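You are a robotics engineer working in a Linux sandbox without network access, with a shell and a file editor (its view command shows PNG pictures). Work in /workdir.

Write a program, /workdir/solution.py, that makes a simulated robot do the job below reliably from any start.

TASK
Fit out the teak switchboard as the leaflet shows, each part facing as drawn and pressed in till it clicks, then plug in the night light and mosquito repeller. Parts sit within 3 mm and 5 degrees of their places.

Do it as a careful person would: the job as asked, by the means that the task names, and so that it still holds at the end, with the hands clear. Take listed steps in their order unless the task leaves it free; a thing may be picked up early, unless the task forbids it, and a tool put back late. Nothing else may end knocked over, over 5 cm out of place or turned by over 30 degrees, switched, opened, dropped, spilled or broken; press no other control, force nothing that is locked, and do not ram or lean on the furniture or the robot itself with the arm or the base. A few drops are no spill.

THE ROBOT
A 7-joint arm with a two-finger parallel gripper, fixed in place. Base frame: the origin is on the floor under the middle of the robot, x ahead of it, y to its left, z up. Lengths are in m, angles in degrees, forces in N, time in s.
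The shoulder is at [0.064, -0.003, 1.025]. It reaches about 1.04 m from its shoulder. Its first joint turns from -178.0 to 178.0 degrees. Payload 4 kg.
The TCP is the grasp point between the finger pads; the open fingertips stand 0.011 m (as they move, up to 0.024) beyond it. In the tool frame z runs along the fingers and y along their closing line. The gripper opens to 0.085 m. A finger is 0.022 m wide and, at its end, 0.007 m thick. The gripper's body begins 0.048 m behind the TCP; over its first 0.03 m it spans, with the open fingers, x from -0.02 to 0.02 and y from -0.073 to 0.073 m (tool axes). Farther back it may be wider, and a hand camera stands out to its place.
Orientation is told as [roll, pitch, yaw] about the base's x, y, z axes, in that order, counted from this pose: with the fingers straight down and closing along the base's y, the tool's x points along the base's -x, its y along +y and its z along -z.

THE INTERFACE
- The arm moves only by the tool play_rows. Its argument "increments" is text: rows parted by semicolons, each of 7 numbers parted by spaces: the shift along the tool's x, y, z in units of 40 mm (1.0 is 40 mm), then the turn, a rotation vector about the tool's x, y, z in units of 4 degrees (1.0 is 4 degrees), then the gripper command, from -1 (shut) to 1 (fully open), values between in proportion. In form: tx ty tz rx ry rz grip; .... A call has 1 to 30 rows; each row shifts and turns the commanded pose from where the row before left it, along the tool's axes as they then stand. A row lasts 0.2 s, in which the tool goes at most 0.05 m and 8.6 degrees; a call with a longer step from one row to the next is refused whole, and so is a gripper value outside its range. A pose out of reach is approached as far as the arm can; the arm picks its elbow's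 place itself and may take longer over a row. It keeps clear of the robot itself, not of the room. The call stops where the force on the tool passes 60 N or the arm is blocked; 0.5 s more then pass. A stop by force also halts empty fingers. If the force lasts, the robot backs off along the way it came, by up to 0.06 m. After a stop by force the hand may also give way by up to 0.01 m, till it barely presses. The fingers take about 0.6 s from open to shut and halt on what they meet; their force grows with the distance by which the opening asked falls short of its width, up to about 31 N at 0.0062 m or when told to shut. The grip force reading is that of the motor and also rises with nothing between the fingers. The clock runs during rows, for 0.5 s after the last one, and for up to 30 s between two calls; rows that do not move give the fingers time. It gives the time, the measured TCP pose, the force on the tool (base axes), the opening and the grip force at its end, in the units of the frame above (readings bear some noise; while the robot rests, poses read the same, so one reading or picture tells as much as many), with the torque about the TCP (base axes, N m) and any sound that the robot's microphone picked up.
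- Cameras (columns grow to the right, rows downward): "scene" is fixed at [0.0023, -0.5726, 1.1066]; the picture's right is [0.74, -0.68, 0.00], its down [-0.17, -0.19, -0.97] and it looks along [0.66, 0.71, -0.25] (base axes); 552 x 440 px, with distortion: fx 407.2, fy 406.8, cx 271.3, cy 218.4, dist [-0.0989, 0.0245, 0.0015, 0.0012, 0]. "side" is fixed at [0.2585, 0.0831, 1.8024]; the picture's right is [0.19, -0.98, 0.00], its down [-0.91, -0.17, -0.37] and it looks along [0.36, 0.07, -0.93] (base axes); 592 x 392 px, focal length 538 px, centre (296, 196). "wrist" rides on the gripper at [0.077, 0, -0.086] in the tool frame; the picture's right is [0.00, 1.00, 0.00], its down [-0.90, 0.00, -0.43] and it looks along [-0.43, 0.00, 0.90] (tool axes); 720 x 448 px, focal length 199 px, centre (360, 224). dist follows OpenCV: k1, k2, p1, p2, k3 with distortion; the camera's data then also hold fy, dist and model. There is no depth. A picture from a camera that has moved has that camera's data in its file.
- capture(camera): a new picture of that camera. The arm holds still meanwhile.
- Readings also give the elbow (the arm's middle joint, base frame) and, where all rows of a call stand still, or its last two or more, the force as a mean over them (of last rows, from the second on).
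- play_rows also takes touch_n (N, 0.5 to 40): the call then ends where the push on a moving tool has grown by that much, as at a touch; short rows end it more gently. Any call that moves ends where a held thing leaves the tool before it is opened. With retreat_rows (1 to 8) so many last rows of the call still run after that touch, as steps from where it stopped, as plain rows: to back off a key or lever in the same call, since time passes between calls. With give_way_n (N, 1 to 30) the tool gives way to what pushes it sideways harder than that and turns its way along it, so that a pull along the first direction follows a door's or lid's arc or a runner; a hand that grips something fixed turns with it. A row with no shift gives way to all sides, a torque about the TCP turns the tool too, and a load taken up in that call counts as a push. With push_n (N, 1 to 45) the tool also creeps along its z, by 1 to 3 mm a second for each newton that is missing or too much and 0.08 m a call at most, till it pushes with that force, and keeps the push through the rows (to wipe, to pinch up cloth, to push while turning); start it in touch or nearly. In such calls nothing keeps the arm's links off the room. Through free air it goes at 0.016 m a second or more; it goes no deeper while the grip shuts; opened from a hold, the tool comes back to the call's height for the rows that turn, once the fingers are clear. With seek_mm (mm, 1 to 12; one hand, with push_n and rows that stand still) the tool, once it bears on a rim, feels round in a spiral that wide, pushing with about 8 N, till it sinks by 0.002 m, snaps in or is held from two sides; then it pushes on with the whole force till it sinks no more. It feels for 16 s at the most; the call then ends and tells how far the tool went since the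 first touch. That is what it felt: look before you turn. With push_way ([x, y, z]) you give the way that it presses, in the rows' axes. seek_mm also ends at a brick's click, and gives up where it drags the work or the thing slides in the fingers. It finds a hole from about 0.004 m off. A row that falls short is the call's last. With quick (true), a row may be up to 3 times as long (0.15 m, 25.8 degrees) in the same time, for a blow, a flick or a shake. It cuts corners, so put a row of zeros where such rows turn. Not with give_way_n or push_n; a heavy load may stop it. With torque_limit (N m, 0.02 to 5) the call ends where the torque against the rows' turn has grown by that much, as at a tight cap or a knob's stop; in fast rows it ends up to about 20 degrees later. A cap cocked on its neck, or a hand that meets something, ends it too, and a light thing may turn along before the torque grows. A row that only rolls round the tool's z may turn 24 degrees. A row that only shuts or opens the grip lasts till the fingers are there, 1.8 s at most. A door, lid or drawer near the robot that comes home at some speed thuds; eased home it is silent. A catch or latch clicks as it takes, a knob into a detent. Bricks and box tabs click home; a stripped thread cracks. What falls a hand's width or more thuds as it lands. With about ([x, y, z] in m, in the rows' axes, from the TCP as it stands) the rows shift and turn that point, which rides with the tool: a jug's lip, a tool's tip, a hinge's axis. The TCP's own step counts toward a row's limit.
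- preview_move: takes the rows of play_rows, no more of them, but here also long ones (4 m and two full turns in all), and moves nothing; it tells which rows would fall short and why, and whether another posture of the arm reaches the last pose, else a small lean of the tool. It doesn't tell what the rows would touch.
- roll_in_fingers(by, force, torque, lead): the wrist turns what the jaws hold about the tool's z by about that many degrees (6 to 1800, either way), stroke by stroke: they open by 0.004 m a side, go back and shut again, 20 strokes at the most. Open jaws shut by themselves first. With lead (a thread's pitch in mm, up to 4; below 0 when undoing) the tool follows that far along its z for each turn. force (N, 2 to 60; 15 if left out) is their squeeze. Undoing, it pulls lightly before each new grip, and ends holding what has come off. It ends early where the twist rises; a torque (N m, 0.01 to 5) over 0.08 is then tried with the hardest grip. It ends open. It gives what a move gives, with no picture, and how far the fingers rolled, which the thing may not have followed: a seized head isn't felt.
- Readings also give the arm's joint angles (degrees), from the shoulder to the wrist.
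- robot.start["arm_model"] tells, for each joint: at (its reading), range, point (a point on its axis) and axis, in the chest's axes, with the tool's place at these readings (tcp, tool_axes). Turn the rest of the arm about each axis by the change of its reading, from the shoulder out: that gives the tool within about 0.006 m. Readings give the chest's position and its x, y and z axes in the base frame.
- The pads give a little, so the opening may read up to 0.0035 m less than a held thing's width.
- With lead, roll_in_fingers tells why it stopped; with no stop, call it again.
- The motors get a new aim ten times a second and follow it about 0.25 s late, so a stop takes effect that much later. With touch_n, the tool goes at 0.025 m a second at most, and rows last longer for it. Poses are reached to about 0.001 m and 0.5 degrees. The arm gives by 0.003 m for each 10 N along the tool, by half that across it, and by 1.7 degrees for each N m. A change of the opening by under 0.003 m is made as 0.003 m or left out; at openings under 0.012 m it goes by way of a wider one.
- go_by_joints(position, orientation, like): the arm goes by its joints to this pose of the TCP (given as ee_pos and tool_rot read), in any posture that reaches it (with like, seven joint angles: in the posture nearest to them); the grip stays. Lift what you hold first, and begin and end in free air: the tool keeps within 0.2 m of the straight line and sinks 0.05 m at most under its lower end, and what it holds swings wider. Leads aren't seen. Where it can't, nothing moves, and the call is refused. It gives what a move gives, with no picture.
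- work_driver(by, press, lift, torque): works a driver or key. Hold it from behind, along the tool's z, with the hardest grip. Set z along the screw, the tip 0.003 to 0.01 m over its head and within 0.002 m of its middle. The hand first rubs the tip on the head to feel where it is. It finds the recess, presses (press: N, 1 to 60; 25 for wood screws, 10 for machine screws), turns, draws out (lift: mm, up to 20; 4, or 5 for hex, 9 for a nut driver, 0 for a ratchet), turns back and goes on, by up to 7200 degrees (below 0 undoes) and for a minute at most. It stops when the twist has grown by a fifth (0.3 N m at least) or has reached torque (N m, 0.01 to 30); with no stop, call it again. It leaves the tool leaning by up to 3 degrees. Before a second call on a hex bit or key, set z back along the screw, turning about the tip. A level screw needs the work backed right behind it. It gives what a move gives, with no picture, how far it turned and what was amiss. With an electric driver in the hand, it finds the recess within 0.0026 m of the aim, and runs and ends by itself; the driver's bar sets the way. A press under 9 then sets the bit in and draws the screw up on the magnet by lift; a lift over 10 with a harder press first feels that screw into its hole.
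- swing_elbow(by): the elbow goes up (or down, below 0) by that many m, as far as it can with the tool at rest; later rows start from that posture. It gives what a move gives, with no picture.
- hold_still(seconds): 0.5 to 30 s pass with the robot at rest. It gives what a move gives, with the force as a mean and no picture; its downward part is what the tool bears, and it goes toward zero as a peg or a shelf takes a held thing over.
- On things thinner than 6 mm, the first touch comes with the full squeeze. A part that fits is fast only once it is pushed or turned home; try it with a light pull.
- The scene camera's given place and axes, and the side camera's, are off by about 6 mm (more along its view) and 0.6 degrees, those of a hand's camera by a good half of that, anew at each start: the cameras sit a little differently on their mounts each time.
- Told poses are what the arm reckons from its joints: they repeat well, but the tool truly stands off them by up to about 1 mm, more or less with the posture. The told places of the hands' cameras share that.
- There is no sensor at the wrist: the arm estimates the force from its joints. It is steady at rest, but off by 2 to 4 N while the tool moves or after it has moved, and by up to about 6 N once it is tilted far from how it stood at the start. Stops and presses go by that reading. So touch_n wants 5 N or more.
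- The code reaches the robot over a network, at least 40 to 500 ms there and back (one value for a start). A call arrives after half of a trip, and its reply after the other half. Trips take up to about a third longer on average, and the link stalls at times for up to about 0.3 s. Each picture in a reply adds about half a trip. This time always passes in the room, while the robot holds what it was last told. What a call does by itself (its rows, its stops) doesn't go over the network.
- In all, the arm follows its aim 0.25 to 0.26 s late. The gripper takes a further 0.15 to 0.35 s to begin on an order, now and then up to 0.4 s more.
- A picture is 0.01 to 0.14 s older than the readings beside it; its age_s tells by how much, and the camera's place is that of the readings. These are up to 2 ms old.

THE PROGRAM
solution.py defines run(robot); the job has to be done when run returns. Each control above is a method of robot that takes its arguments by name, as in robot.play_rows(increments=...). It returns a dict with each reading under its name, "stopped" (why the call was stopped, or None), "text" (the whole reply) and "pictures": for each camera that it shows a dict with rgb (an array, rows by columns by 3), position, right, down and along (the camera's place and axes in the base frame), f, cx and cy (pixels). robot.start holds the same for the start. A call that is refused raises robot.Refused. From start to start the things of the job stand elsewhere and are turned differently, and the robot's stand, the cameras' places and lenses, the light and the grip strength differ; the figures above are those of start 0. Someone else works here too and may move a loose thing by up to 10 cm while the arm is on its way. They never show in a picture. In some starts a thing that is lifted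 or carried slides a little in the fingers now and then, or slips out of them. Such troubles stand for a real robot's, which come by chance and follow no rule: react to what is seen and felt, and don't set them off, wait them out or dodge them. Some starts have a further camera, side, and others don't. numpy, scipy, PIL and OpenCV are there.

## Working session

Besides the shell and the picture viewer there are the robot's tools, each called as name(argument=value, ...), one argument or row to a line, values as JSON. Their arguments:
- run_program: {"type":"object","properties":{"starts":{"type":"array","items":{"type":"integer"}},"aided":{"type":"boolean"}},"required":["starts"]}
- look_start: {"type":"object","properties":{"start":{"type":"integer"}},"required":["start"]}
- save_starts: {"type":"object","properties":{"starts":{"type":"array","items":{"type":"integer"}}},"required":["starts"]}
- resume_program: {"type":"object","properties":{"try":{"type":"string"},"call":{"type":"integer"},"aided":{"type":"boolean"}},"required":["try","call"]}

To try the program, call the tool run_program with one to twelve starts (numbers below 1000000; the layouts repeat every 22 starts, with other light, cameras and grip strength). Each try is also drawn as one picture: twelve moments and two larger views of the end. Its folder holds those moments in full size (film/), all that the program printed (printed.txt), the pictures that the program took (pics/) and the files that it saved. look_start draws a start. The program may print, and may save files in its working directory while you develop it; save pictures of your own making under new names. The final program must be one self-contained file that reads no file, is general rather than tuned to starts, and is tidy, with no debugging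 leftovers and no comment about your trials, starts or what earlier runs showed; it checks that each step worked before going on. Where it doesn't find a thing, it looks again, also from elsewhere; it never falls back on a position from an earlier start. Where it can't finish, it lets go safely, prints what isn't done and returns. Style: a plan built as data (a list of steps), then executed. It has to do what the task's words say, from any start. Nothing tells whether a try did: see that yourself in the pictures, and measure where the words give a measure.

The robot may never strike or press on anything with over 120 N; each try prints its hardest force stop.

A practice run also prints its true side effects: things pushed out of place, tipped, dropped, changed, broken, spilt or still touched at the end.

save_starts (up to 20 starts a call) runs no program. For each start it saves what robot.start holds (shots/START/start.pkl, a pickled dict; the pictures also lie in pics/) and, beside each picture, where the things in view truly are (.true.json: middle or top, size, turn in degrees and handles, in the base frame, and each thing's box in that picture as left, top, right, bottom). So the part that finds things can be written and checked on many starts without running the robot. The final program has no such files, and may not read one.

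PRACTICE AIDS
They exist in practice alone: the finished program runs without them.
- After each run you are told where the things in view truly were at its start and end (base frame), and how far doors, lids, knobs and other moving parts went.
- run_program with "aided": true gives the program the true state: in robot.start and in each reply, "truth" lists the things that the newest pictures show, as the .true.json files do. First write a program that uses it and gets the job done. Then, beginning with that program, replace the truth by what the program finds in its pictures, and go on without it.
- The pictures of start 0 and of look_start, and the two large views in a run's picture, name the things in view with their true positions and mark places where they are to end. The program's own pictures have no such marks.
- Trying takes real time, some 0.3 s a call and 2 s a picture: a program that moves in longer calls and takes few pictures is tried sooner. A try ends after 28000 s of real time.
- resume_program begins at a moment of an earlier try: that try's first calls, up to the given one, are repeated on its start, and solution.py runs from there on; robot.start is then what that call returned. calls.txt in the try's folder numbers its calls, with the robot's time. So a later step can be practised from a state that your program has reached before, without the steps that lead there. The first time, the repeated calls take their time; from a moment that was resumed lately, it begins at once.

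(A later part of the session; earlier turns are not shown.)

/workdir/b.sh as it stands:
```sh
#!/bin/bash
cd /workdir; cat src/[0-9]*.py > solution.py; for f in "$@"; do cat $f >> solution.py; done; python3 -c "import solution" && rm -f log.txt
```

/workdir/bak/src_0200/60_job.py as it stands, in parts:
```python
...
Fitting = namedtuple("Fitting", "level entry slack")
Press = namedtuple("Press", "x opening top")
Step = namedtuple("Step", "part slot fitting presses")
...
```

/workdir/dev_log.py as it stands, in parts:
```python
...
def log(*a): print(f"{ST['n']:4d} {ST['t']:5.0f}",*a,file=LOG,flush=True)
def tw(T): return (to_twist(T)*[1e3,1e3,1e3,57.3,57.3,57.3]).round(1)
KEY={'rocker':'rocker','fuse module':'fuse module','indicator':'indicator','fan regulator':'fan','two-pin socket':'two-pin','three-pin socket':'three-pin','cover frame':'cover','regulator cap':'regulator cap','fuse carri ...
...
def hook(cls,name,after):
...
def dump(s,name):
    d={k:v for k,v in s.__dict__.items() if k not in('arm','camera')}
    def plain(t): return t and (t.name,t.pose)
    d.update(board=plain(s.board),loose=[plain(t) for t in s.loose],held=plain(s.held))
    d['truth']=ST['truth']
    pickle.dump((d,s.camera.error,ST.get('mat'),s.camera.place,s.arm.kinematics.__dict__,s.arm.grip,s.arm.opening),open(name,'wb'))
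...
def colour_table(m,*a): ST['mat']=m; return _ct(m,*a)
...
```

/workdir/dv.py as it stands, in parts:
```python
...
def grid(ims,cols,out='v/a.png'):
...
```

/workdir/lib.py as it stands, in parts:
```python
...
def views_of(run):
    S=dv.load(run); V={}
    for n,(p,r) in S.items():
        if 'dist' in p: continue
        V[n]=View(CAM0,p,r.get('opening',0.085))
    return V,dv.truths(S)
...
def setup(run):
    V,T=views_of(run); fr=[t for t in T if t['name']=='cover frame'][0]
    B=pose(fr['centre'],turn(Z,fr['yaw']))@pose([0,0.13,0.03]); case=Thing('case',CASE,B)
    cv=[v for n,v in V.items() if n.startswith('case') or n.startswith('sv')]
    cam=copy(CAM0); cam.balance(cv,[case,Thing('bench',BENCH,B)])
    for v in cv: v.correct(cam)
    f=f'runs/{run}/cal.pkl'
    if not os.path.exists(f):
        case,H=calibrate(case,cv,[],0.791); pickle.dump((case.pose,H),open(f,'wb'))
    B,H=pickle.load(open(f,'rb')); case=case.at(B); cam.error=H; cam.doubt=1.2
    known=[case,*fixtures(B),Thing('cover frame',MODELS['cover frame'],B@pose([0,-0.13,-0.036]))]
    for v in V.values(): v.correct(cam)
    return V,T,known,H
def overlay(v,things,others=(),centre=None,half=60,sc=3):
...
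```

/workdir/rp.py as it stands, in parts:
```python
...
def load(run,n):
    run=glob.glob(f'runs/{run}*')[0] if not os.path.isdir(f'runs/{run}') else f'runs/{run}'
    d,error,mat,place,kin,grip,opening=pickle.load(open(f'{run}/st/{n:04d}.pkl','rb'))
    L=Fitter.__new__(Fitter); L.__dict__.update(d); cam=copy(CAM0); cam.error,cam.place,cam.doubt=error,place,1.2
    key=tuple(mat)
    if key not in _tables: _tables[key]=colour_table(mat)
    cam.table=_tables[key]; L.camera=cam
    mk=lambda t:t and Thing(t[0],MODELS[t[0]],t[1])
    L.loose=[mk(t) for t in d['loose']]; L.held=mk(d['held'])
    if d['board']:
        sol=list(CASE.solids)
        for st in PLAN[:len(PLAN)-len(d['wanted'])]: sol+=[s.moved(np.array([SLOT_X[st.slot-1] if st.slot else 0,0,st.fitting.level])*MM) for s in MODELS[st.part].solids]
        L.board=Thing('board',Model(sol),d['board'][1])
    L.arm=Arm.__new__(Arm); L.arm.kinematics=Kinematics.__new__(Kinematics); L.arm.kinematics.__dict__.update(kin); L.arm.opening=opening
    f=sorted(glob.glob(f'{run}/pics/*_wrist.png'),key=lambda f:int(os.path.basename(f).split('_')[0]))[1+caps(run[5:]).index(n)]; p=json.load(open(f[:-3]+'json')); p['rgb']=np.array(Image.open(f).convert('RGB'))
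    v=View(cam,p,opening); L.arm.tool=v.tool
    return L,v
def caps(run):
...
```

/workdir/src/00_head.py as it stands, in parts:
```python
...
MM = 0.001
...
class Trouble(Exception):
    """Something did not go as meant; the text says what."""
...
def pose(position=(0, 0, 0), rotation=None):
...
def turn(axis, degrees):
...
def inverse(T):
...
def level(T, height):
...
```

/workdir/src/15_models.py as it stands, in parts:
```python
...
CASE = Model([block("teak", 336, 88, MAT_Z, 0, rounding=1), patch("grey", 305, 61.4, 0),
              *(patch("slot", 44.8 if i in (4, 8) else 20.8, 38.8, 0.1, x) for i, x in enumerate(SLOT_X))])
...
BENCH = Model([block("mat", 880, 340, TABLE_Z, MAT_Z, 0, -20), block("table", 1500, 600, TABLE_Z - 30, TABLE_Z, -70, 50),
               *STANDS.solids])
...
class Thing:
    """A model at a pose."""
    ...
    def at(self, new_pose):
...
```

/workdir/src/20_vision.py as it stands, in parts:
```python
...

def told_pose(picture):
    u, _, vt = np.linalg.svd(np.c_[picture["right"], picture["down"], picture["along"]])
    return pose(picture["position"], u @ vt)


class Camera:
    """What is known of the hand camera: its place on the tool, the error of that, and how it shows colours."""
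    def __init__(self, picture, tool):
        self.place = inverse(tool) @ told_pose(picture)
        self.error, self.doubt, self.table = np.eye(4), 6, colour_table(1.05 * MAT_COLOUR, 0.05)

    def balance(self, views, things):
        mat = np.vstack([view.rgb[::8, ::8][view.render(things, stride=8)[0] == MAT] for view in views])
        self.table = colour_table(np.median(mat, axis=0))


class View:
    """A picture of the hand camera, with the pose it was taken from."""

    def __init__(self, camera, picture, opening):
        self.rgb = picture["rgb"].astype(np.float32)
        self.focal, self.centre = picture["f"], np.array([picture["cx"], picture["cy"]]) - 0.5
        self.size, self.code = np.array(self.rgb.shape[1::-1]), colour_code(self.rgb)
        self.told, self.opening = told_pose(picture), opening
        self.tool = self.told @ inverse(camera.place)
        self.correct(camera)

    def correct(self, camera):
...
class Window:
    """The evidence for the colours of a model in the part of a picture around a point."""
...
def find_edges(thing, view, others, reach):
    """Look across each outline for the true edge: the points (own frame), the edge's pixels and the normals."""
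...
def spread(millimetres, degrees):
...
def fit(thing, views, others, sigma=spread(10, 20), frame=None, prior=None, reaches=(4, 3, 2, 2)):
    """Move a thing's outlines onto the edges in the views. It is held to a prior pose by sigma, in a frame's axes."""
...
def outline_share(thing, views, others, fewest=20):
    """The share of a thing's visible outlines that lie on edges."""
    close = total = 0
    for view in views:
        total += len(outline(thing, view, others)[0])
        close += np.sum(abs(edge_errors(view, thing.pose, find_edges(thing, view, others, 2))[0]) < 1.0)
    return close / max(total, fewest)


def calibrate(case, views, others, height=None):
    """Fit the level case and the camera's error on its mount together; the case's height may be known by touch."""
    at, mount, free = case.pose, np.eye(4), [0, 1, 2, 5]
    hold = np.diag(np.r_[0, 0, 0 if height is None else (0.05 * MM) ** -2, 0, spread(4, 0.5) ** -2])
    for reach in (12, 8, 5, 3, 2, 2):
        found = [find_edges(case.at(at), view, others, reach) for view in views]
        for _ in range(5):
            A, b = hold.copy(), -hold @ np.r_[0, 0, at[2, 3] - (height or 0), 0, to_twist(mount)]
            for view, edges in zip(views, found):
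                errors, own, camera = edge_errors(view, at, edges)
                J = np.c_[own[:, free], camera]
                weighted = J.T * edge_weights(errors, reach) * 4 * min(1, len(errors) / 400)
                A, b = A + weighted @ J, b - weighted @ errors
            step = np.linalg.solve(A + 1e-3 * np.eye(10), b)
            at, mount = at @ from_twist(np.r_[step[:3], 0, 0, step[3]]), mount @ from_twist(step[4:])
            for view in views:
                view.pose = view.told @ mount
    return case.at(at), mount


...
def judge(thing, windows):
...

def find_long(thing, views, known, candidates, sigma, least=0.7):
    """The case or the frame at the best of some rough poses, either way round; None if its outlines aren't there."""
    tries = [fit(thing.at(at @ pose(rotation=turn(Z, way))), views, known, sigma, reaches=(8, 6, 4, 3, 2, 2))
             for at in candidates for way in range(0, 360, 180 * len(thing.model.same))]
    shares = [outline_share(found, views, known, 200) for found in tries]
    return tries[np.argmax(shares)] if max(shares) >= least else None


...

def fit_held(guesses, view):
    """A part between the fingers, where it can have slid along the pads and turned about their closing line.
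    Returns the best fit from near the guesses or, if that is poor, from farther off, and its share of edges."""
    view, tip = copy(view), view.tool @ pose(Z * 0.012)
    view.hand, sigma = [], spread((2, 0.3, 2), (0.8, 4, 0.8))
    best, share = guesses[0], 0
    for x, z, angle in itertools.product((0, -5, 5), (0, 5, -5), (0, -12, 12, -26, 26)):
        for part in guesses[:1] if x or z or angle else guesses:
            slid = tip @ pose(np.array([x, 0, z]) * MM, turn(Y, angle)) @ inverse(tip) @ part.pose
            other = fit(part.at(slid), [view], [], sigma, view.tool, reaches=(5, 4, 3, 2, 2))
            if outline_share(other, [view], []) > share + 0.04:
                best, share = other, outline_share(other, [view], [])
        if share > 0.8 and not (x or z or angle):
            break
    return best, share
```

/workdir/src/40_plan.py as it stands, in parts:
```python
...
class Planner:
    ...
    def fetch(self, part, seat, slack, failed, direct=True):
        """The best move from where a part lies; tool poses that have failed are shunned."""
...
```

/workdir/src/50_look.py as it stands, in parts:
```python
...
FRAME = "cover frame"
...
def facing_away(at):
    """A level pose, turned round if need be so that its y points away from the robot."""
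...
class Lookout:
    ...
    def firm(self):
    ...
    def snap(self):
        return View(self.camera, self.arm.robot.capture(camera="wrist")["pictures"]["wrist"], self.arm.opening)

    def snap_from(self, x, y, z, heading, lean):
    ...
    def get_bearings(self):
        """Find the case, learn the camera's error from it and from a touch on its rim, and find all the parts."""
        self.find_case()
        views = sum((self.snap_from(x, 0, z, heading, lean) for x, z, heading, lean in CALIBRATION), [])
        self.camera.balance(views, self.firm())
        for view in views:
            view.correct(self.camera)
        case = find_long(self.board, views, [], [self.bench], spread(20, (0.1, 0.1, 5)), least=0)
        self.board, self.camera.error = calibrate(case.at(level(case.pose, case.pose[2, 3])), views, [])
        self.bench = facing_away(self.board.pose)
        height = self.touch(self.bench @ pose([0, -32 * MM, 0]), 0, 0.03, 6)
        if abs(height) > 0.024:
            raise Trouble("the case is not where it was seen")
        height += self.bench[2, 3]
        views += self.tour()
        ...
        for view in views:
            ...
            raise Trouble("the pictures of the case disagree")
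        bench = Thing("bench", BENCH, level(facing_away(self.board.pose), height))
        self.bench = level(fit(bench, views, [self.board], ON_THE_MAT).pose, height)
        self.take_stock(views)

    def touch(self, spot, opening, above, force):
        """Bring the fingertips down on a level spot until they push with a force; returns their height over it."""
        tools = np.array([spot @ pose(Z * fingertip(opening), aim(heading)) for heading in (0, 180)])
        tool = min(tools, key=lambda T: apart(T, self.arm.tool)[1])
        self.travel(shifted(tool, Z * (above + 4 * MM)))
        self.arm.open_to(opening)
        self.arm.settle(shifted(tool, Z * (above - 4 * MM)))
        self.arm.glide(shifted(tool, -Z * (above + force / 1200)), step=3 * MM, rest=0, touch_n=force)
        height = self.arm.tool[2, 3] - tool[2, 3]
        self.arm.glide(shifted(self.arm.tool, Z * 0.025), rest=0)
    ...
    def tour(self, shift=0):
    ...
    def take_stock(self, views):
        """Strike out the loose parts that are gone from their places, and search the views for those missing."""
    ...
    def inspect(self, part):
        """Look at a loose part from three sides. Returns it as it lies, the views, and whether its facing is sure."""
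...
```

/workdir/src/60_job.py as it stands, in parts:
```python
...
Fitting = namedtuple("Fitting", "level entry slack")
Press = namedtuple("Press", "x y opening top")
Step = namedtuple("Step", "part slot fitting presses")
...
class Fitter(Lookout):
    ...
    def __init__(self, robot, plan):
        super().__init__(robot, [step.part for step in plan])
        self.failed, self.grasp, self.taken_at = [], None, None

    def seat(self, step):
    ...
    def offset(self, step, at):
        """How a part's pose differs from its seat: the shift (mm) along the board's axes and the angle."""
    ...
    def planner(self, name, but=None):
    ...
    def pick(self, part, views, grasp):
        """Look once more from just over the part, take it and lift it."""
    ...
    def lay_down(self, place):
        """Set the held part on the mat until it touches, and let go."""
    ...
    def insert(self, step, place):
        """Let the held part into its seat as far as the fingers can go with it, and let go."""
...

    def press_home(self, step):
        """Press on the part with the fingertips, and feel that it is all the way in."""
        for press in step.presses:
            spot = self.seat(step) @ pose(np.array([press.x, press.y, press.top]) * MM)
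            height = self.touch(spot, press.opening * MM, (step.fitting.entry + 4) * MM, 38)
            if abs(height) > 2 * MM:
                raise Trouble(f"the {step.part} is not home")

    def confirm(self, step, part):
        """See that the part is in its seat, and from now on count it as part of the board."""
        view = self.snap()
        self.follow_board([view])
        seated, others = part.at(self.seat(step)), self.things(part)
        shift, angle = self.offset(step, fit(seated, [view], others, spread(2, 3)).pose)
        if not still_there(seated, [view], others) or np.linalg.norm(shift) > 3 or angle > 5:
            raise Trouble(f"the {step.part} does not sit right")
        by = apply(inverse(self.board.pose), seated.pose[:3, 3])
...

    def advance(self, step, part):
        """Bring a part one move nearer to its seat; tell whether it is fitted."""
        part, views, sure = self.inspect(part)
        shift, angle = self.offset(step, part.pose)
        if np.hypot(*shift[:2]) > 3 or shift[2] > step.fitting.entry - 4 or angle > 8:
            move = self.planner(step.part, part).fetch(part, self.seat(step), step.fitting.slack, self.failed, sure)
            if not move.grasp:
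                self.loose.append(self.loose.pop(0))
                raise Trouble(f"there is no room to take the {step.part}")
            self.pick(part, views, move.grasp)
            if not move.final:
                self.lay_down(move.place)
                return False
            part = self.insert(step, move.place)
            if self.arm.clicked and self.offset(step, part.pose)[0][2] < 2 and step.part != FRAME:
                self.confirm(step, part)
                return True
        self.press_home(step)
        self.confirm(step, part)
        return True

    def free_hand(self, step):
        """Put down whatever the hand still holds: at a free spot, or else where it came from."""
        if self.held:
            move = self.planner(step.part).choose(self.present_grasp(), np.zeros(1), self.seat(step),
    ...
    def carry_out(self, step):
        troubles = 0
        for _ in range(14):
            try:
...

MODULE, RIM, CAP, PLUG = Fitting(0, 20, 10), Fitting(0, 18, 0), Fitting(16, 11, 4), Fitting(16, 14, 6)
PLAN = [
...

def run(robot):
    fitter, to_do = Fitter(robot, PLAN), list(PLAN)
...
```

```bash
cd /workdir
python3 - <<'E'
def sub(f,a,b,n=1):
    s=open(f).read(); assert s.count(a)>=1,(f,a); assert n==0 or s.count(a)==n,(f,a,s.count(a)); open(f,'w').write(s.replace(a,b))
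f='src/20_vision.py'
sub(f,'''def told_pose(picture):
    u, _, vt = np.linalg.svd(np.c_[picture["right"], picture["down"], picture["along"]])
    return pose(picture["position"], u @ vt)


''','')
sub(f,'''        self.place = inverse(tool) @ told_pose(picture)
''','''        u, _, vt = np.linalg.svd(np.c_[picture["right"], picture["down"], picture["along"]])
        self.place = inverse(tool) @ pose(picture["position"], u @ vt)
''')
sub(f,'''with the pose it was taken from."""

    def __init__(self, camera, picture, opening):''','''with the tool's pose and the opening at that time."""

    def __init__(self, camera, picture, tool, opening):''')
sub(f,'''        self.told, self.opening = told_pose(picture), opening
        self.tool = self.told @ inverse(camera.place)
''','''        self.tool, self.told, self.opening = tool, tool @ camera.place, opening
''')
sub(f,'''    for reach in (12, 8, 5, 3, 2, 2):
        found = [find_edges(case.at(at), view, others, reach) for view in views]
''','''    for reach in (12, 8, 5, 3, 2, 2):
        found = [find_edges(case.at(at), view, [], reach) for view in views]
''')
sub(f,'def calibrate(case, views, others, height=None):','def calibrate(case, views, height=None):')
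sub(f,'''    hold = np.diag(np.r_[0, 0, 0 if height is None else (0.05 * MM) ** -2, 0, spread(4, 0.5) ** -2])
''','''    hold = np.diag(np.r_[0, 0, 0 if height is None else (0.05 * MM) ** -2, 0, spread(4, 0.5) ** -2])
    views = [copy(view) for view in views]
''')
sub(f,'''    """Fit the level case and the camera's error on its mount together; the case's height may be known by touch."""''',
'''    """Fit the level case and the camera's error on its mount together; the case's height may be known by touch.
    Returns both and the share of the case's outlines that then lie on edges."""''')
sub(f,'''    return case.at(at), mount
''','''    return case.at(at), mount, outline_share(case.at(at), views, [])
''')
E
cat >> lib.py <<'E'
def told_pose(picture):
    u, _, vt = np.linalg.svd(np.c_[picture["right"], picture["down"], picture["along"]])
    return pose(picture["position"], u @ vt)
E
sed -i "s/V\[n\]=View(CAM0,p,r.get('opening',0.085))/V[n]=View(CAM0,p,told_pose(p)@inverse(CAM0.place),r.get('opening',0.085))/; s/case,H=calibrate(case,cv,\[\],0.791)/case,H,_=calibrate(case,cv,0.791)/" lib.py
sed -i "s/v=View(cam,p,opening)/v=View(cam,p,d.get('tool',told_pose(p)@inverse(place)),opening)/" rp.py
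sed -i "s/d\['truth'\]=ST\['truth'\]/d['truth']=ST['truth']; d['tool']=s.arm.tool/" dev_log.py
cat > t29.py <<'E'
from rp import *
def test(name,views,B):
    out=[]
    for w in (0,180):
        t=time.time(); case=Thing('board',CASE,B@pose([0.004,-0.003,0.006],turn(Z,w+1)))
        case=fit(case,views,[],spread(20,(0.1,0.1,5)),reaches=(8,6,4,3))
        c,m,sh=calibrate(case.at(level(case.pose,case.pose[2,3])),views)
        for v in views: v.pose=v.told@m
        ws=[Window(v,CASE,c.middle,[],0) for v in views]; e=judge(c,ws)
        for v in views: v.pose=v.told
        out.append(f'{sh:.2f} m{e.match:.2f} {tw(m).round(1)} {time.time()-t:.0f}s')
    print(name,*out)
for run in ('013_start33','013_start26'):
    c=caps(run); L,_=load(run,c[20]); views=[load(run,n)[1] for n in c[1:6]]
    for v in views: v.table=L.camera.table; v.pose=v.told
    test(run,views,L.bench)
for s in range(22,33,2):
    V,T,known,H=setup(f'009_start{s}'); views=[v for n,v in V.items() if n.startswith('case')]
    for v in views: v.pose=v.told
    test(s,views,known[0].pose)
E
export OMP_NUM_THREADS=1 OPENBLAS_NUM_THREADS=1; python3 t29.py
```

```text
013_start33 0.71 m0.36 [ 1.5  5.9  1.6  0.4  0.5 -2.4] 3s 0.65 m0.30 [ 0.4  4.   0.6 -0.5 -0.4  1.2] 3s
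013_start26 0.99 m0.59 [-0.8 -0.4  5.1 -0.   0.1 -0.2] 4s 0.83 m0.44 [-0.9 -0.2  5.1  0.1  0.2 -0.3] 3s
22 0.98 m0.63 [-0.6  0.2  0.5  0.1 -0.   0. ] 3s 0.85 m0.49 [-0.7  0.2  0.4  0.1 -0.  -0. ] 3s
24 0.97 m0.62 [-3.5 -0.   2.2 -0.  -0.   0.5] 3s 0.85 m0.49 [-3.8 -0.   2.2 -0.   0.2  0.2] 3s
26 0.98 m0.59 [-0.8 -0.9  5.7 -0.1  0.1  0. ] 3s 0.82 m0.45 [-0.9 -0.7  5.7 -0.   0.1  0. ] 3s
28 0.99 m0.71 [-1.2  0.8 -2.2  0.1  0.2 -0.1] 3s 0.85 m0.57 [-1.3  0.8 -2.2  0.1  0.3 -0.2] 2s
30 0.97 m0.62 [ 1.1 -0.1  1.6 -0.   0.1  0.4] 2s 0.83 m0.49 [ 1.  -0.1  1.6 -0.   0.1  0.4] 2s
32 0.96 m0.64 [ 1.7  0.  -0.6  0.1 -0.4  0.2] 2s 0.81 m0.50 [ 1.6  0.2 -0.6  0.2 -0.3  0.1] 2s
```

```bash
cd /workdir && cat > t30.py <<'E'
from rp import *
run='013_start33'; c=caps(run); print(c[:18]); L,_=load(run,c[20]); views=[load(run,n)[1] for n in c[1:6]]; ims=[]
for v in views:
    v.table=L.camera.table; v.pose=v.told@L.camera.error; th=Thing('b',CASE,L.bench)
    print(outline_share(th,[v],[]),tw(v.told)); ims.append(overlay(v,[th],[],sc=1))
dv.grid(ims,2)
E
python3 t30.py
```

```text
[3, 5, 7, 9, 12, 14, 22, 24, 26, 28, 30, 32, 34, 36, 38, 40, 42, 46]
0.7899869960988296 [ 619.7   140.    944.    125.61 -125.35   -3.82]
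0.9472049689440993 [621.   120.8  945.1   -0.26 175.6   39.58]
0.6334459459459459 [ 621.5    80.8   896.1     0.11 -162.56  -76.41]
0.8657357679914071 [621.2  160.4  945.2  154.65  -0.16  -0.  ]
0.6897810218978102 [621.   199.4  895.2  129.62   0.19   0.38]
```

View /workdir/v/a.png

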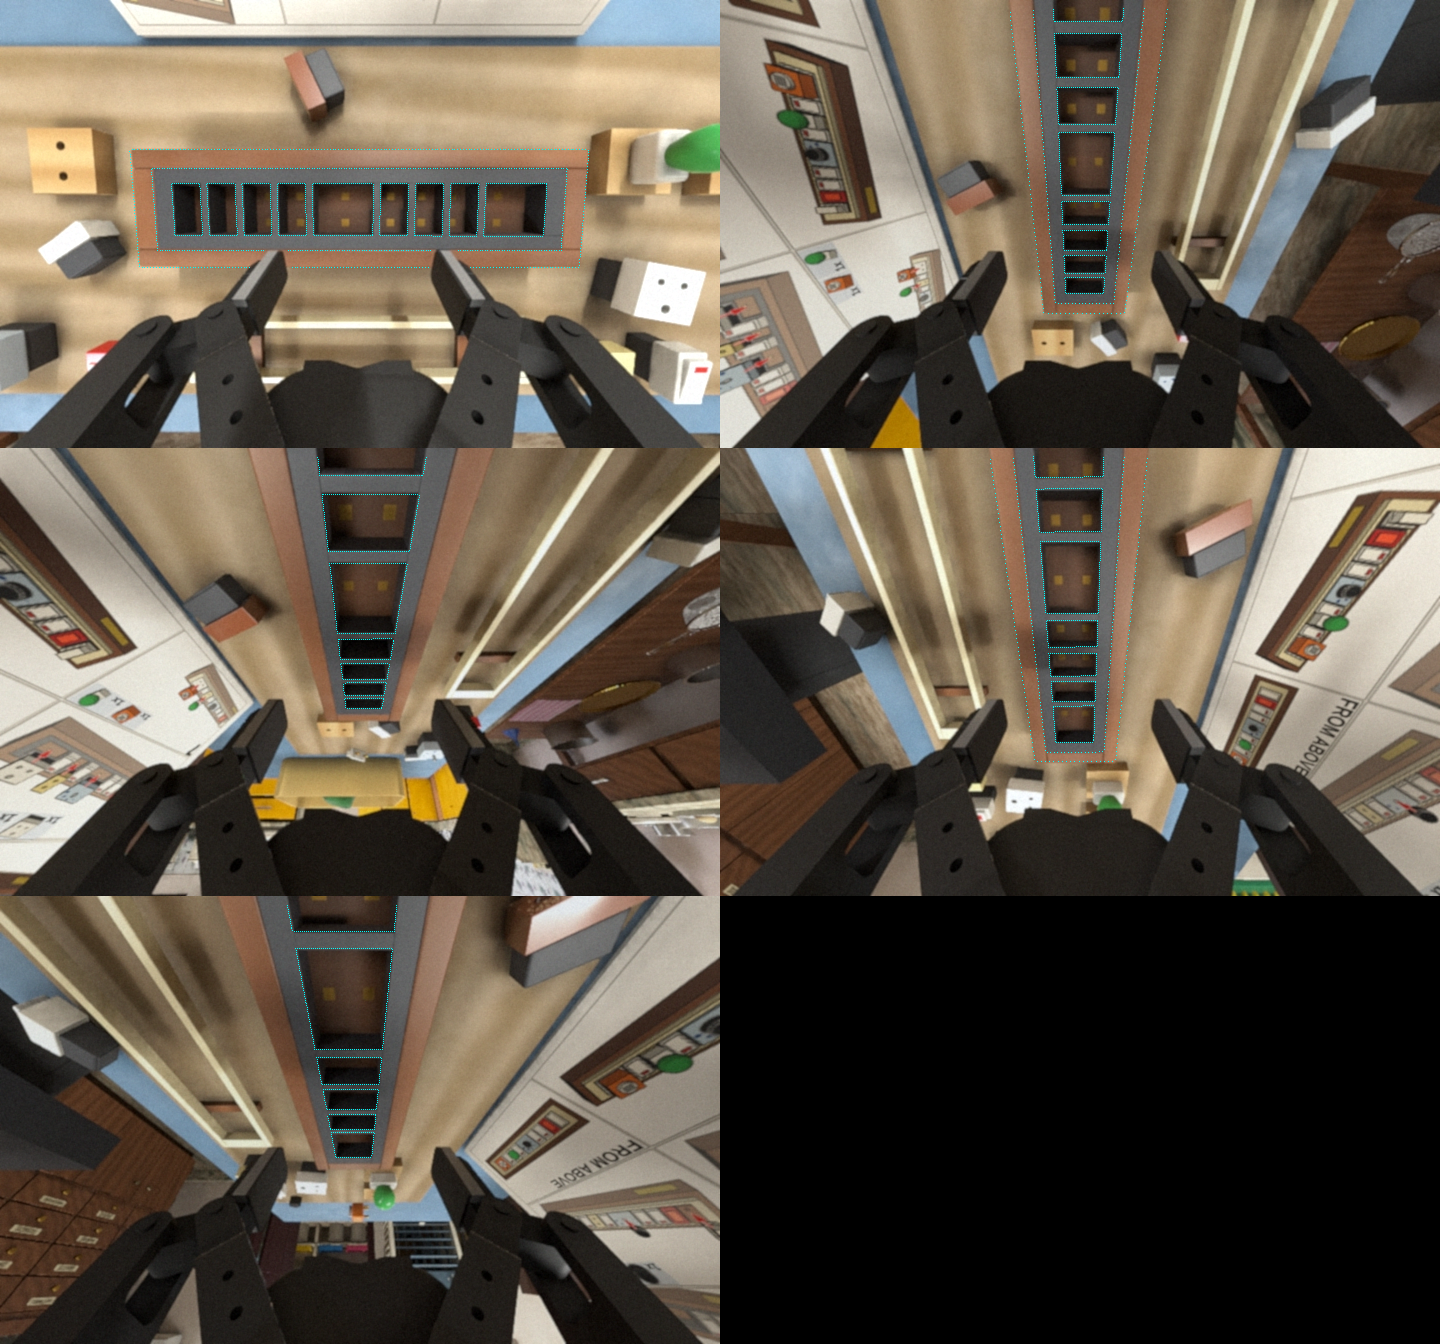

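```bash
cd /workdir && sed -i 's/def calibrate(case, views, height=None):/def calibrate(case, views, height=None, reaches=(12, 8, 5, 3, 2, 2)):/; s/    for reach in (12, 8, 5, 3, 2, 2):/    for reach in reaches:/' src/20_vision.py && cat > t29.py <<'E'
from rp import *
sets=[]
for run in ('013_start33','013_start26'):
    c=caps(run); L,_=load(run,c[20]); views=[load(run,n)[1] for n in c[1:6]]
    for v in views: v.table=L.camera.table; v.pose=v.told
    sets.append((views,L.bench))
for s in (24,28,32):
    V,T,known,H=setup(f'009_start{s}'); views=[v for n,v in V.items() if n.startswith('case')]
    for v in views: v.pose=v.told
    sets.append((views,known[0].pose))
k=int(sys.argv[1])
for reaches in [[(12,8,5,3,2,2),(22,16,12,8,5,3,2)],[(16,16,12,12,8,8,5,3,2),(30,20,14,10,7,5,3,2)]][k]:
    rng=np.random.default_rng(0); out=[]; t=time.time()
    for views,B in sets:
        for i in range(4):
            case=Thing('board',CASE,B@pose(rng.normal(size=3)*[0.005,0.005,0.008],turn(Z,rng.normal()*1.2)))
            out.append(round(calibrate(case,views,None,reaches)[2],2))
    print(reaches,np.array(out),round((time.time()-t)/len(out),1))
E
export OMP_NUM_THREADS=1 OPENBLAS_NUM_THREADS=1; python3 t29.py 0 & python3 t29.py 1; wait
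```

```text
(12, 8, 5, 3, 2, 2) [0.7  0.59 0.57 0.33 0.99 0.99 0.99 0.99 0.97 0.97 0.32 0.97 0.42 0.99 0.99 0.35 0.96 0.56 0.69 0.96] 0.3
(22, 16, 12, 8, 5, 3, 2) [0.95 0.95 0.95 0.95 0.99 0.99 0.99 0.99 0.97 0.97 0.97 0.97 0.99 0.99 0.99 0.99 0.96 0.96 0.96 0.96] 0.4
(16, 16, 12, 12, 8, 8, 5, 3, 2) [0.95 0.61 0.95 0.55 0.99 0.99 0.99 0.99 0.97 0.97 0.97 0.97 0.99 0.99 0.99 0.99 0.96 0.55 0.96 0.96] 0.5
(30, 20, 14, 10, 7, 5, 3, 2) [0.95 0.95 0.95 0.55 0.99 0.99 0.99 0.99 0.97 0.97 0.97 0.97 0.99 0.99 0.99 0.99 0.96 0.96 0.96 0.96] 0.5
```

```bash
cd /workdir && python3 - <<'E'
def sub(f,a,b,n=1):
    s=open(f).read(); assert s.count(a)>=1,(f,a); assert n==0 or s.count(a)==n,(f,a,s.count(a)); open(f,'w').write(s.replace(a,b))
def between(f,a,b,new):
    s=open(f).read(); i=s.index(a); j=s.index(b,i) if b else len(s); open(f,'w').write(s[:i]+new+s[j:])
f='src/20_vision.py'
sub(f,'def calibrate(case, views, height=None, reaches=(12, 8, 5, 3, 2, 2)):','def calibrate(case, views, height=None):')
sub(f,'''    for reach in reaches:
        found = [find_edges(case.at(at)''','''    for reach in (22, 16, 12, 8, 5, 3, 2, 2) if height is None else (8, 5, 3, 2, 2):
        found = [find_edges(case.at(at)''')
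sub(f,'def find_long(thing, views, known, candidates, sigma, least=0.7):','def find_long(thing, views, known, candidates, sigma):')
sub(f,'if max(shares) >= least else None','if max(shares) >= 0.7 else None')
between(f,'def fit_held',None,'''def fit_held(guesses, view):
    """A part between the fingers, where it can have slid along the pads and turned about their closing line.
    Returns the best fit from near the guesses or, if that is poor, from farther off, and its share of edges."""
    view, tip = copy(view), view.tool @ pose(Z * 0.012)
    view.hand = []

    def fitted(part, handicap):
        part = fit(part, [view], [], spread((2, 0.3, 2), (0.8, 4, 0.8)), view.tool, reaches=(5, 4, 3, 2, 2))
        return part, outline_share(part, [view], []) - handicap

    found = [fitted(part, 0.03 * k) for k, part in enumerate(guesses)]
    if max(share for _, share in found) < 0.75:
        for x, z, angle in itertools.product((0, -5, 5), (0, 5, -5), (0, -12, 12, -26, 26)):
            slid = tip @ pose(np.array([x, 0, z]) * MM, turn(Y, angle)) @ inverse(tip) @ guesses[0].pose
            found.append(fitted(guesses[0].at(slid), 0.05 + abs(angle) / 300))
    return max(found, key=lambda pair: pair[1])
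''')
f='src/50_look.py'
sub(f,'''        return View(self.camera, self.arm.robot.capture(camera="wrist")["pictures"]["wrist"], self.arm.opening)
''','''        picture = self.arm.robot.capture(camera="wrist")["pictures"]["wrist"]
        return View(self.camera, picture, self.arm.tool, self.arm.opening)
''')
between(f,'        for view in views:\n            view.correct(self.camera)\n        case = find_long','        bench = Thing("bench"','''        guesses = [self.bench @ pose(Z * up, turn(Z, way)) for way in (0, 180) for up in (0, 0.012, -0.012)]
        self.learn(views, max((calibrate(self.board.at(at), views) for at in guesses), key=lambda found: found[2]))
        height = self.touch(self.bench @ pose([0, -32 * MM, 0]), 0, 0.03, 6)
        if abs(height) > 0.024:
            raise Trouble("the case is not where it was seen")
        height += self.bench[2, 3]
        views += self.tour()
        self.camera.doubt = 1.2
        self.learn(views, calibrate(self.board, views, height))
''')
sub(f,'''        bench = Thing("bench", BENCH, level(facing_away(self.board.pose), height))
''','''        bench = Thing("bench", BENCH, self.bench)
''')
sub(f,'''        self.take_stock(views)

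    def touch(''','''        self.take_stock(views)

    def learn(self, views, calibration):
        self.board, self.camera.error, share = calibration
        if share < 0.7:
            raise Trouble("the pictures of the case disagree")
        self.bench = facing_away(self.board.pose)
        for view in views:
            view.correct(self.camera)

    def touch(''')
sub(f,'''        self.camera.balance(views, self.firm())
''','''        self.camera.balance(views, self.firm())
''')
f='src/20_vision.py'
sub(f,'''        self.table = colour_table(np.median(mat, axis=0))
''','''        self.table = colour_table(np.median(mat, axis=0))
        for view in views:
            view.correct(self)
''')
f='src/60_job.py'
sub(f,'"Press", "x y opening top"','"Press", "x opening top"')
sub(f,'self.failed, self.grasp, self.taken_at = [], None, None','self.failed, self.grasp, self.taken_at, self.pressings = [], None, None, 0')
between(f,'    def press_home','    def confirm','''    def press_home(self, step):
        """Press on both ends of the part with the fingertips, and hear or feel that it is all the way in."""
        self.pressings += 1
        if not step.presses:
            raise Trouble(f"the {step.part} is not home")
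        for press in step.presses:
            spot = self.seat(step) @ pose(np.array([press.x, 0, press.top]) * MM)
            for force in (28, 40):
                self.arm.clicked = False
                height = self.touch(spot, press.opening * MM, (step.fitting.entry + 4) * MM, force)
                if abs(height) < (3.5 if self.arm.clicked else 1.5) * MM:
                    break
            else:
                raise Trouble(f"the {step.part} is not home")

''')
between(f,'    def advance','    def free_hand','''    def advance(self, step, part):
        """Bring a part one move nearer to its seat; tell whether it is fitted."""
        part, views, sure = self.inspect(part)
        shift, angle = self.offset(step, part.pose)
        started = np.hypot(*shift[:2]) < 3 and shift[2] < step.fitting.entry - 4 and angle < 8
        home = started and shift[2] < 1.5 and self.pressings
        if not home and (not started or self.pressings > 1 or not step.presses):
            move = self.planner(step.part, part).fetch(part, self.seat(step), step.fitting.slack * (not started),
                                                       self.failed, sure)
            if not move.grasp:
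                self.loose.append(self.loose.pop(0))
                raise Trouble(f"there is no room to take the {step.part}")
            self.pick(part, views, move.grasp)
            if not move.final:
                self.lay_down(move.place)
                return False
            part, self.pressings = self.insert(step, move.place), 0
            home = self.arm.clicked and self.offset(step, part.pose)[0][2] < 2.5 and step.part != FRAME
        if not home:
            self.press_home(step)
        self.confirm(step, part)
        return True

''')
sub(f,'''        troubles = 0
''','''        troubles = self.pressings = 0
''')
between(f,'MODULE, RIM','def run(','''MODULE, RIM, CAP = Fitting(0, 20, 10), Fitting(0, 18, 0), Fitting(16, 11, 2)
PLUG, LAMP = Fitting(16, 14, 4), Fitting(16, 14, 0)
PLAN = [
    *(Step("rocker", slot, MODULE, [Press(0, 39, 16)]) for slot in (3, 4, 6, 8)),
    Step("fuse module", 1, MODULE, [Press(0, 33, 16)]),
    Step("indicator", 2, MODULE, [Press(0, 34, 16)]),
    Step("fan regulator", 5, MODULE, [Press(0, 33, 16)]),
    Step("two-pin socket", 7, MODULE, [Press(0, 33, 16)]),
    Step("three-pin socket", 9, MODULE, [Press(0, 33, 16)]),
    Step(FRAME, None, RIM, [Press(x, 49, 12) for x in (0, -110, 110)]),
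    Step("regulator cap", 5, CAP, [Press(0, 13, 18)]),
    Step("fuse carrier", 1, PLUG, [Press(0, 20, 24)]),
    Step("night light", 7, LAMP, []),
    Step("mosquito repeller", 9, PLUG, [Press(0, 13, 36)]),
]


''')
sub('dev_log.py','''hook(Lookout,'survey\'''','''hook(Lookout,'learn',lambda s,r,v,c:log('learn',tw(c[1]),round(c[2],2)))
hook(Lookout,'survey\'''')
E
sed -n '/def get_bearings/,/def touch/p' src/50_look.py; ./b.sh dev_log.py
```

```text
    def get_bearings(self):
        """Find the case, learn the camera's error from it and from a touch on its rim, and find all the parts."""
        self.find_case()
        views = sum((self.snap_from(x, 0, z, heading, lean) for x, z, heading, lean in CALIBRATION), [])
        self.camera.balance(views, self.firm())
        guesses = [self.bench @ pose(Z * up, turn(Z, way)) for way in (0, 180) for up in (0, 0.012, -0.012)]
        self.learn(views, max((calibrate(self.board.at(at), views) for at in guesses), key=lambda found: found[2]))
        height = self.touch(self.bench @ pose([0, -32 * MM, 0]), 0, 0.03, 6)
        if abs(height) > 0.024:
            raise Trouble("the case is not where it was seen")
        height += self.bench[2, 3]
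        views += self.tour()
        self.camera.doubt = 1.2
        self.learn(views, calibrate(self.board, views, height))
        bench = Thing("bench", BENCH, self.bench)
        self.bench = level(fit(bench, views, [self.board], ON_THE_MAT).pose, height)
        self.take_stock(views)

    def learn(self, views, calibration):
        self.board, self.camera.error, share = calibration
        if share < 0.7:
            raise Trouble("the pictures of the case disagree")
        self.bench = facing_away(self.board.pose)
        for view in views:
            view.correct(self.camera)

    def touch(self, spot, opening, above, force):
```

run_program(
  starts=[33,26,22],
  aided=true,
)

```text
start 33: the program ran to its end; ended at 1965 s after 952 calls; force stops 0; side effects: none; picture: runs/016_start33/film.png
truly, at the start (base frame, m): rocker module middle [0.501, 0.53, 0.758], turned -79.0 degrees; rocker module middle [0.581, 0.391, 0.758], turned -148.0 degrees; rocker module middle [0.477, -0.135, 0.767], turned -90.0 degrees; rocker module middle [0.412, 0.117, 0.754], turned -166.0 degrees; fuse module middle [0.726, 0.177, 0.758], turned -64.0 degrees; indicator module middle [0.477, 0.355, 0.766], turned -90.0 degrees; fan regulator module middle [0.486, 0.465, 0.77], turned -90.0 degrees; two-pin module middle [0.477, -0.075, 0.765], turned -90.0 degrees; three-pin module middle [0.549, -0.11, 0.765], turned 80.0 degrees; cover frame middle [0.487, 0.14, 0.761], turned -90.0 degrees; porcelain fuse carrier middle [0.625, 0.545, 0.758], turned 44.0 degrees; regulator cap middle [0.482, -0.26, 0.756], turned -177.0 degrees; night light middle [0.659, -0.105, 0.782], turned -90.0 degrees; mosquito repeller middle [0.622, -0.337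, 0.756], turned -91.0 degrees; teak switch case middle [0.617, 0.14, 0.769], turned -90.0 degrees; switchboard work board middle [0.597, 0.14, 0.749], turned -90.0 degrees
truly, at the end (base frame, m): rocker module middle [0.476, 0.37, 0.791], turned -51.0 degrees; rocker module middle [0.54, 0.29, 0.791], turned -51.0 degrees; rocker module middle [0.573, 0.25, 0.791], turned -52.0 degrees; rocker module middle [0.493, 0.349, 0.791], turned -51.0 degrees; fuse module middle [0.444, 0.41, 0.789], turned 129.0 degrees; indicator module middle [0.46, 0.39, 0.79], turned 129.0 degrees; fan regulator module middle [0.511, 0.325, 0.815], turned -141.0 degrees; two-pin module middle [0.557, 0.27, 0.789], turned -51.0 degrees; three-pin module middle [0.597, 0.22, 0.789], turned -51.0 degrees; cover frame middle [0.524, 0.31, 0.797], turned 129.0 degrees; porcelain fuse carrier middle [0.625, 0.546, 0.758], turned 44.0 degrees; regulator cap middle [0.512, 0.325, 0.838], turned 108.0 degrees; night light middle [0.659, -0.104, 0.782], turned -90.0 degrees; mosquito repeller middle [0.622, -0.337, 0.756], turned -91.0 degrees; teak switch case middle [0.524, 0.31, 0.769], turned -51.0 degrees; washing basket middle [0.67, 0.755, 0.78], turned 0.0 degrees
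fuse module: the arm was stopped: stopped in row 13: the held thing left the tool; the commanded pose is now the measured one
fuse module: the fuse module slipped out of the fingers
cover frame: the cover frame is not home
cover frame: the cover frame is not home
regulator cap: the regulator cap does not sit right
regulator cap: the regulator cap does not go in
regulator cap: the switchboard is not where it was
regulator cap: the switchboard is out of sight
regulator cap: the switchboard is out of sight
regulator cap: the switchboard is out of sight
regulator cap: the switchboard is out of sight
regulator cap: the switchboard is out of sight
regulator cap: the switchboard is out of sight
regulator cap: the switchboard is out of sight
regulator cap: the switchboard is out of sight
regulator cap: the switchboard is out of sight
regulator cap: the switchboard is out of sight
regulator cap: the switchboard is out of sight
Stopped: the regulator cap could not be fitted. Not done: regulator cap, fuse carrier, night light, mosquito repeller.

start 26: the program ran to its end; ended at 1831 s after 841 calls; force stops 0; side effects: none; picture: runs/016_start26/film.png
truly, at the start (base frame, m): rocker module middle [0.539, 0.336, 0.758], turned -118.0 degrees; rocker module middle [0.65, 0.437, 0.758], turned 78.0 degrees; rocker module middle [0.484, -0.185, 0.758], turned -44.0 degrees; rocker module middle [0.464, -0.313, 0.754], turned -169.0 degrees; fuse module middle [0.619, 0.376, 0.758], turned -13.0 degrees; indicator module middle [0.795, 0.13, 0.758], turned 48.0 degrees; fan regulator module middle [0.53, 0.399, 0.77], turned 73.0 degrees; two-pin module middle [0.457, -0.04, 0.752], turned -180.0 degrees; three-pin module middle [0.645, -0.131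, 0.765], turned -5.0 degrees; cover frame middle [0.537, 0.09, 0.761], turned -90.0 degrees; porcelain fuse carrier middle [0.769, 0.234, 0.758], turned -159.0 degrees; regulator cap middle [0.584, -0.328, 0.756], turned -50.0 degrees; night light middle [0.709, -0.155, 0.782], turned -90.0 degrees; mosquito repeller middle [0.659, -0.227, 0.767], turned 156.0 degrees; teak switch case middle [0.667, 0.09, 0.769], turned -90.0 degrees; switchboard work board middle [0.647, 0.09, 0.749], turned -90.0 degrees
truly, at the end (base frame, m): rocker module middle [0.641, 0.13, 0.791], turned -92.0 degrees; rocker module middle [0.64, 0.078, 0.791], turned -92.0 degrees; rocker module middle [0.644, 0.206, 0.791], turned -92.0 degrees; rocker module middle [0.644, 0.232, 0.791], turned -91.0 degrees; fuse module middle [0.646, 0.284, 0.789], turned -91.0 degrees; indicator module middle [0.646, 0.258, 0.79], turned 88.0 degrees; fan regulator module middle [0.537, 0.265, 0.771], turned 115.0 degrees; two-pin module middle [0.641, 0.104, 0.789], turned -92.0 degrees; three-pin module middle [0.639, 0.04, 0.789], turned -92.0 degrees; cover frame middle [0.642, 0.156, 0.797], turned 88.0 degrees; porcelain fuse carrier middle [0.769, 0.235, 0.758], turned -159.0 degrees; regulator cap middle [0.527, 0.284, 0.773], turned 31.0 degrees; night light middle [0.709, -0.154, 0.782], turned -90.0 degrees; mosquito repeller middle [0.659, -0.227, 0.767], turned 155.0 degrees; washing basket middle [0.72, 0.705, 0.78], turned 0.0 degrees; green school t-shirt middle [0.723, 0.711, 0.769], its own corners (two of the hem, then the upper outer ends) [[0.736, 0.678, 0.745], [0.74, 0.704, 0.74], [0.808, 0.769, 0.74], [0.621, 0.684, 0.74]], the middle of its top edge [0.705, 0.755, 0.741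], 22% lying open
regulator cap: the regulator cap has shifted too far in the fingers
regulator cap: the regulator cap does not sit right
regulator cap: the switchboard is not where it was
regulator cap: the switchboard is out of sight
regulator cap: the switchboard is out of sight
regulator cap: the switchboard is out of sight
regulator cap: the switchboard is out of sight
regulator cap: the switchboard is out of sight
regulator cap: the switchboard is out of sight
regulator cap: the switchboard is out of sight
regulator cap: the switchboard is out of sight
regulator cap: the switchboard is out of sight
regulator cap: the switchboard is out of sight
regulator cap: the switchboard is out of sight
Stopped: the regulator cap could not be fitted. Not done: regulator cap, fuse carrier, night light, mosquito repeller.

start 22: the program ran to its end; ended at 1704 s after 769 calls; force stops 0; side effects: none; picture: runs/016_start22/film.png
truly, at the start (base frame, m): rocker module middle [0.577, 0.415, 0.767], turned -90.0 degrees; rocker module middle [0.629, 0.472, 0.758], turned 129.0 degrees; rocker module middle [0.529, -0.127, 0.758], turned -148.0 degrees; rocker module middle [0.692, -0.165, 0.758], turned 134.0 degrees; fuse module middle [0.698, 0.397, 0.758], turned -46.0 degrees; indicator module middle [0.668, 0.344, 0.758], turned 64.0 degrees; fan regulator module middle [0.568, 0.505, 0.77], turned -96.0 degrees; two-pin module middle [0.633, -0.077, 0.758], turned 7.0 degrees; three-pin module middle [0.482, -0.02, 0.757], turned 102.0 degrees; cover frame middle [0.587, 0.14, 0.761], turned -90.0 degrees; porcelain fuse carrier middle [0.739, 0.52, 0.758], turned 1.0 degrees; regulator cap middle [0.597, -0.285, 0.756], turned -176.0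 degrees; night light middle [0.759, -0.105, 0.782], turned -90.0 degrees; mosquito repeller middle [0.826, -0.269, 0.767], turned 14.0 degrees; teak switch case middle [0.717, 0.14, 0.769], turned -90.0 degrees; switchboard work board middle [0.697, 0.14, 0.749], turned -90.0 degrees
truly, at the end (base frame, m): rocker module middle [0.717, 0.062, 0.791], turned -90.0 degrees; rocker module middle [0.717, 0.216, 0.791], turned -90.0 degrees; rocker module middle [0.717, 0.114, 0.791], turned -90.0 degrees; rocker module middle [0.717, 0.19, 0.791], turned -90.0 degrees; fuse module middle [0.717, 0.268, 0.789], turned 90.0 degrees; indicator module middle [0.717, 0.242, 0.79], turned -90.0 degrees; fan regulator module middle [0.717, 0.152, 0.794], turned -90.0 degrees; two-pin module middle [0.717, 0.088, 0.789], turned -90.0 degrees; three-pin module middle [0.717, 0.024, 0.789], turned -90.0 degrees; cover frame middle [0.717, 0.14, 0.797], turned 90.0 degrees; porcelain fuse carrier middle [0.739, 0.52, 0.758], turned 1.0 degrees; regulator cap middle [0.717, 0.152, 0.816], turned 99.0 degrees; night light middle [0.759, -0.105, 0.782], turned -90.0 degrees; mosquito repeller middle [0.826, -0.269, 0.767], turned 12.0 degrees; washing basket middle [0.77, 0.755, 0.78], turned 0.0 degrees; green school t-shirt middle [0.773, 0.761, 0.769], its own corners (two of the hem, then the upper outer ends) [[0.786, 0.728, 0.745], [0.79, 0.754, 0.74], [0.858, 0.819, 0.74], [0.671, 0.734, 0.74]], the middle of its top edge [0.755, 0.805, 0.741], 22% lying open
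rocker: the fuse carrier is not where it was
fuse module: the arm was stopped: stopped in row 2: the held thing left the tool; the commanded pose is now the measured one
fuse module: the fuse module slipped out of the fingers
fuse carrier: there is no room to take a close look
fuse carrier: there is no room to take a close look
fuse carrier: there is no room to take a close look
fuse carrier: there is no room to take a close look
fuse carrier: there is no room to take a close look
fuse carrier: there is no room to take a close look
fuse carrier: there is no room to take a close look
fuse carrier: there is no room to take a close look
fuse carrier: there is no room to take a close look
fuse carrier: there is no room to take a close look
fuse carrier: there is no room to take a close look
fuse carrier: there is no room to take a close look
fuse carrier: there is no room to take a close look
fuse carrier: there is no room to take a close look
Stopped: the fuse carrier could not be fitted. Not done: fuse carrier, night light, mosquito repeller.
```

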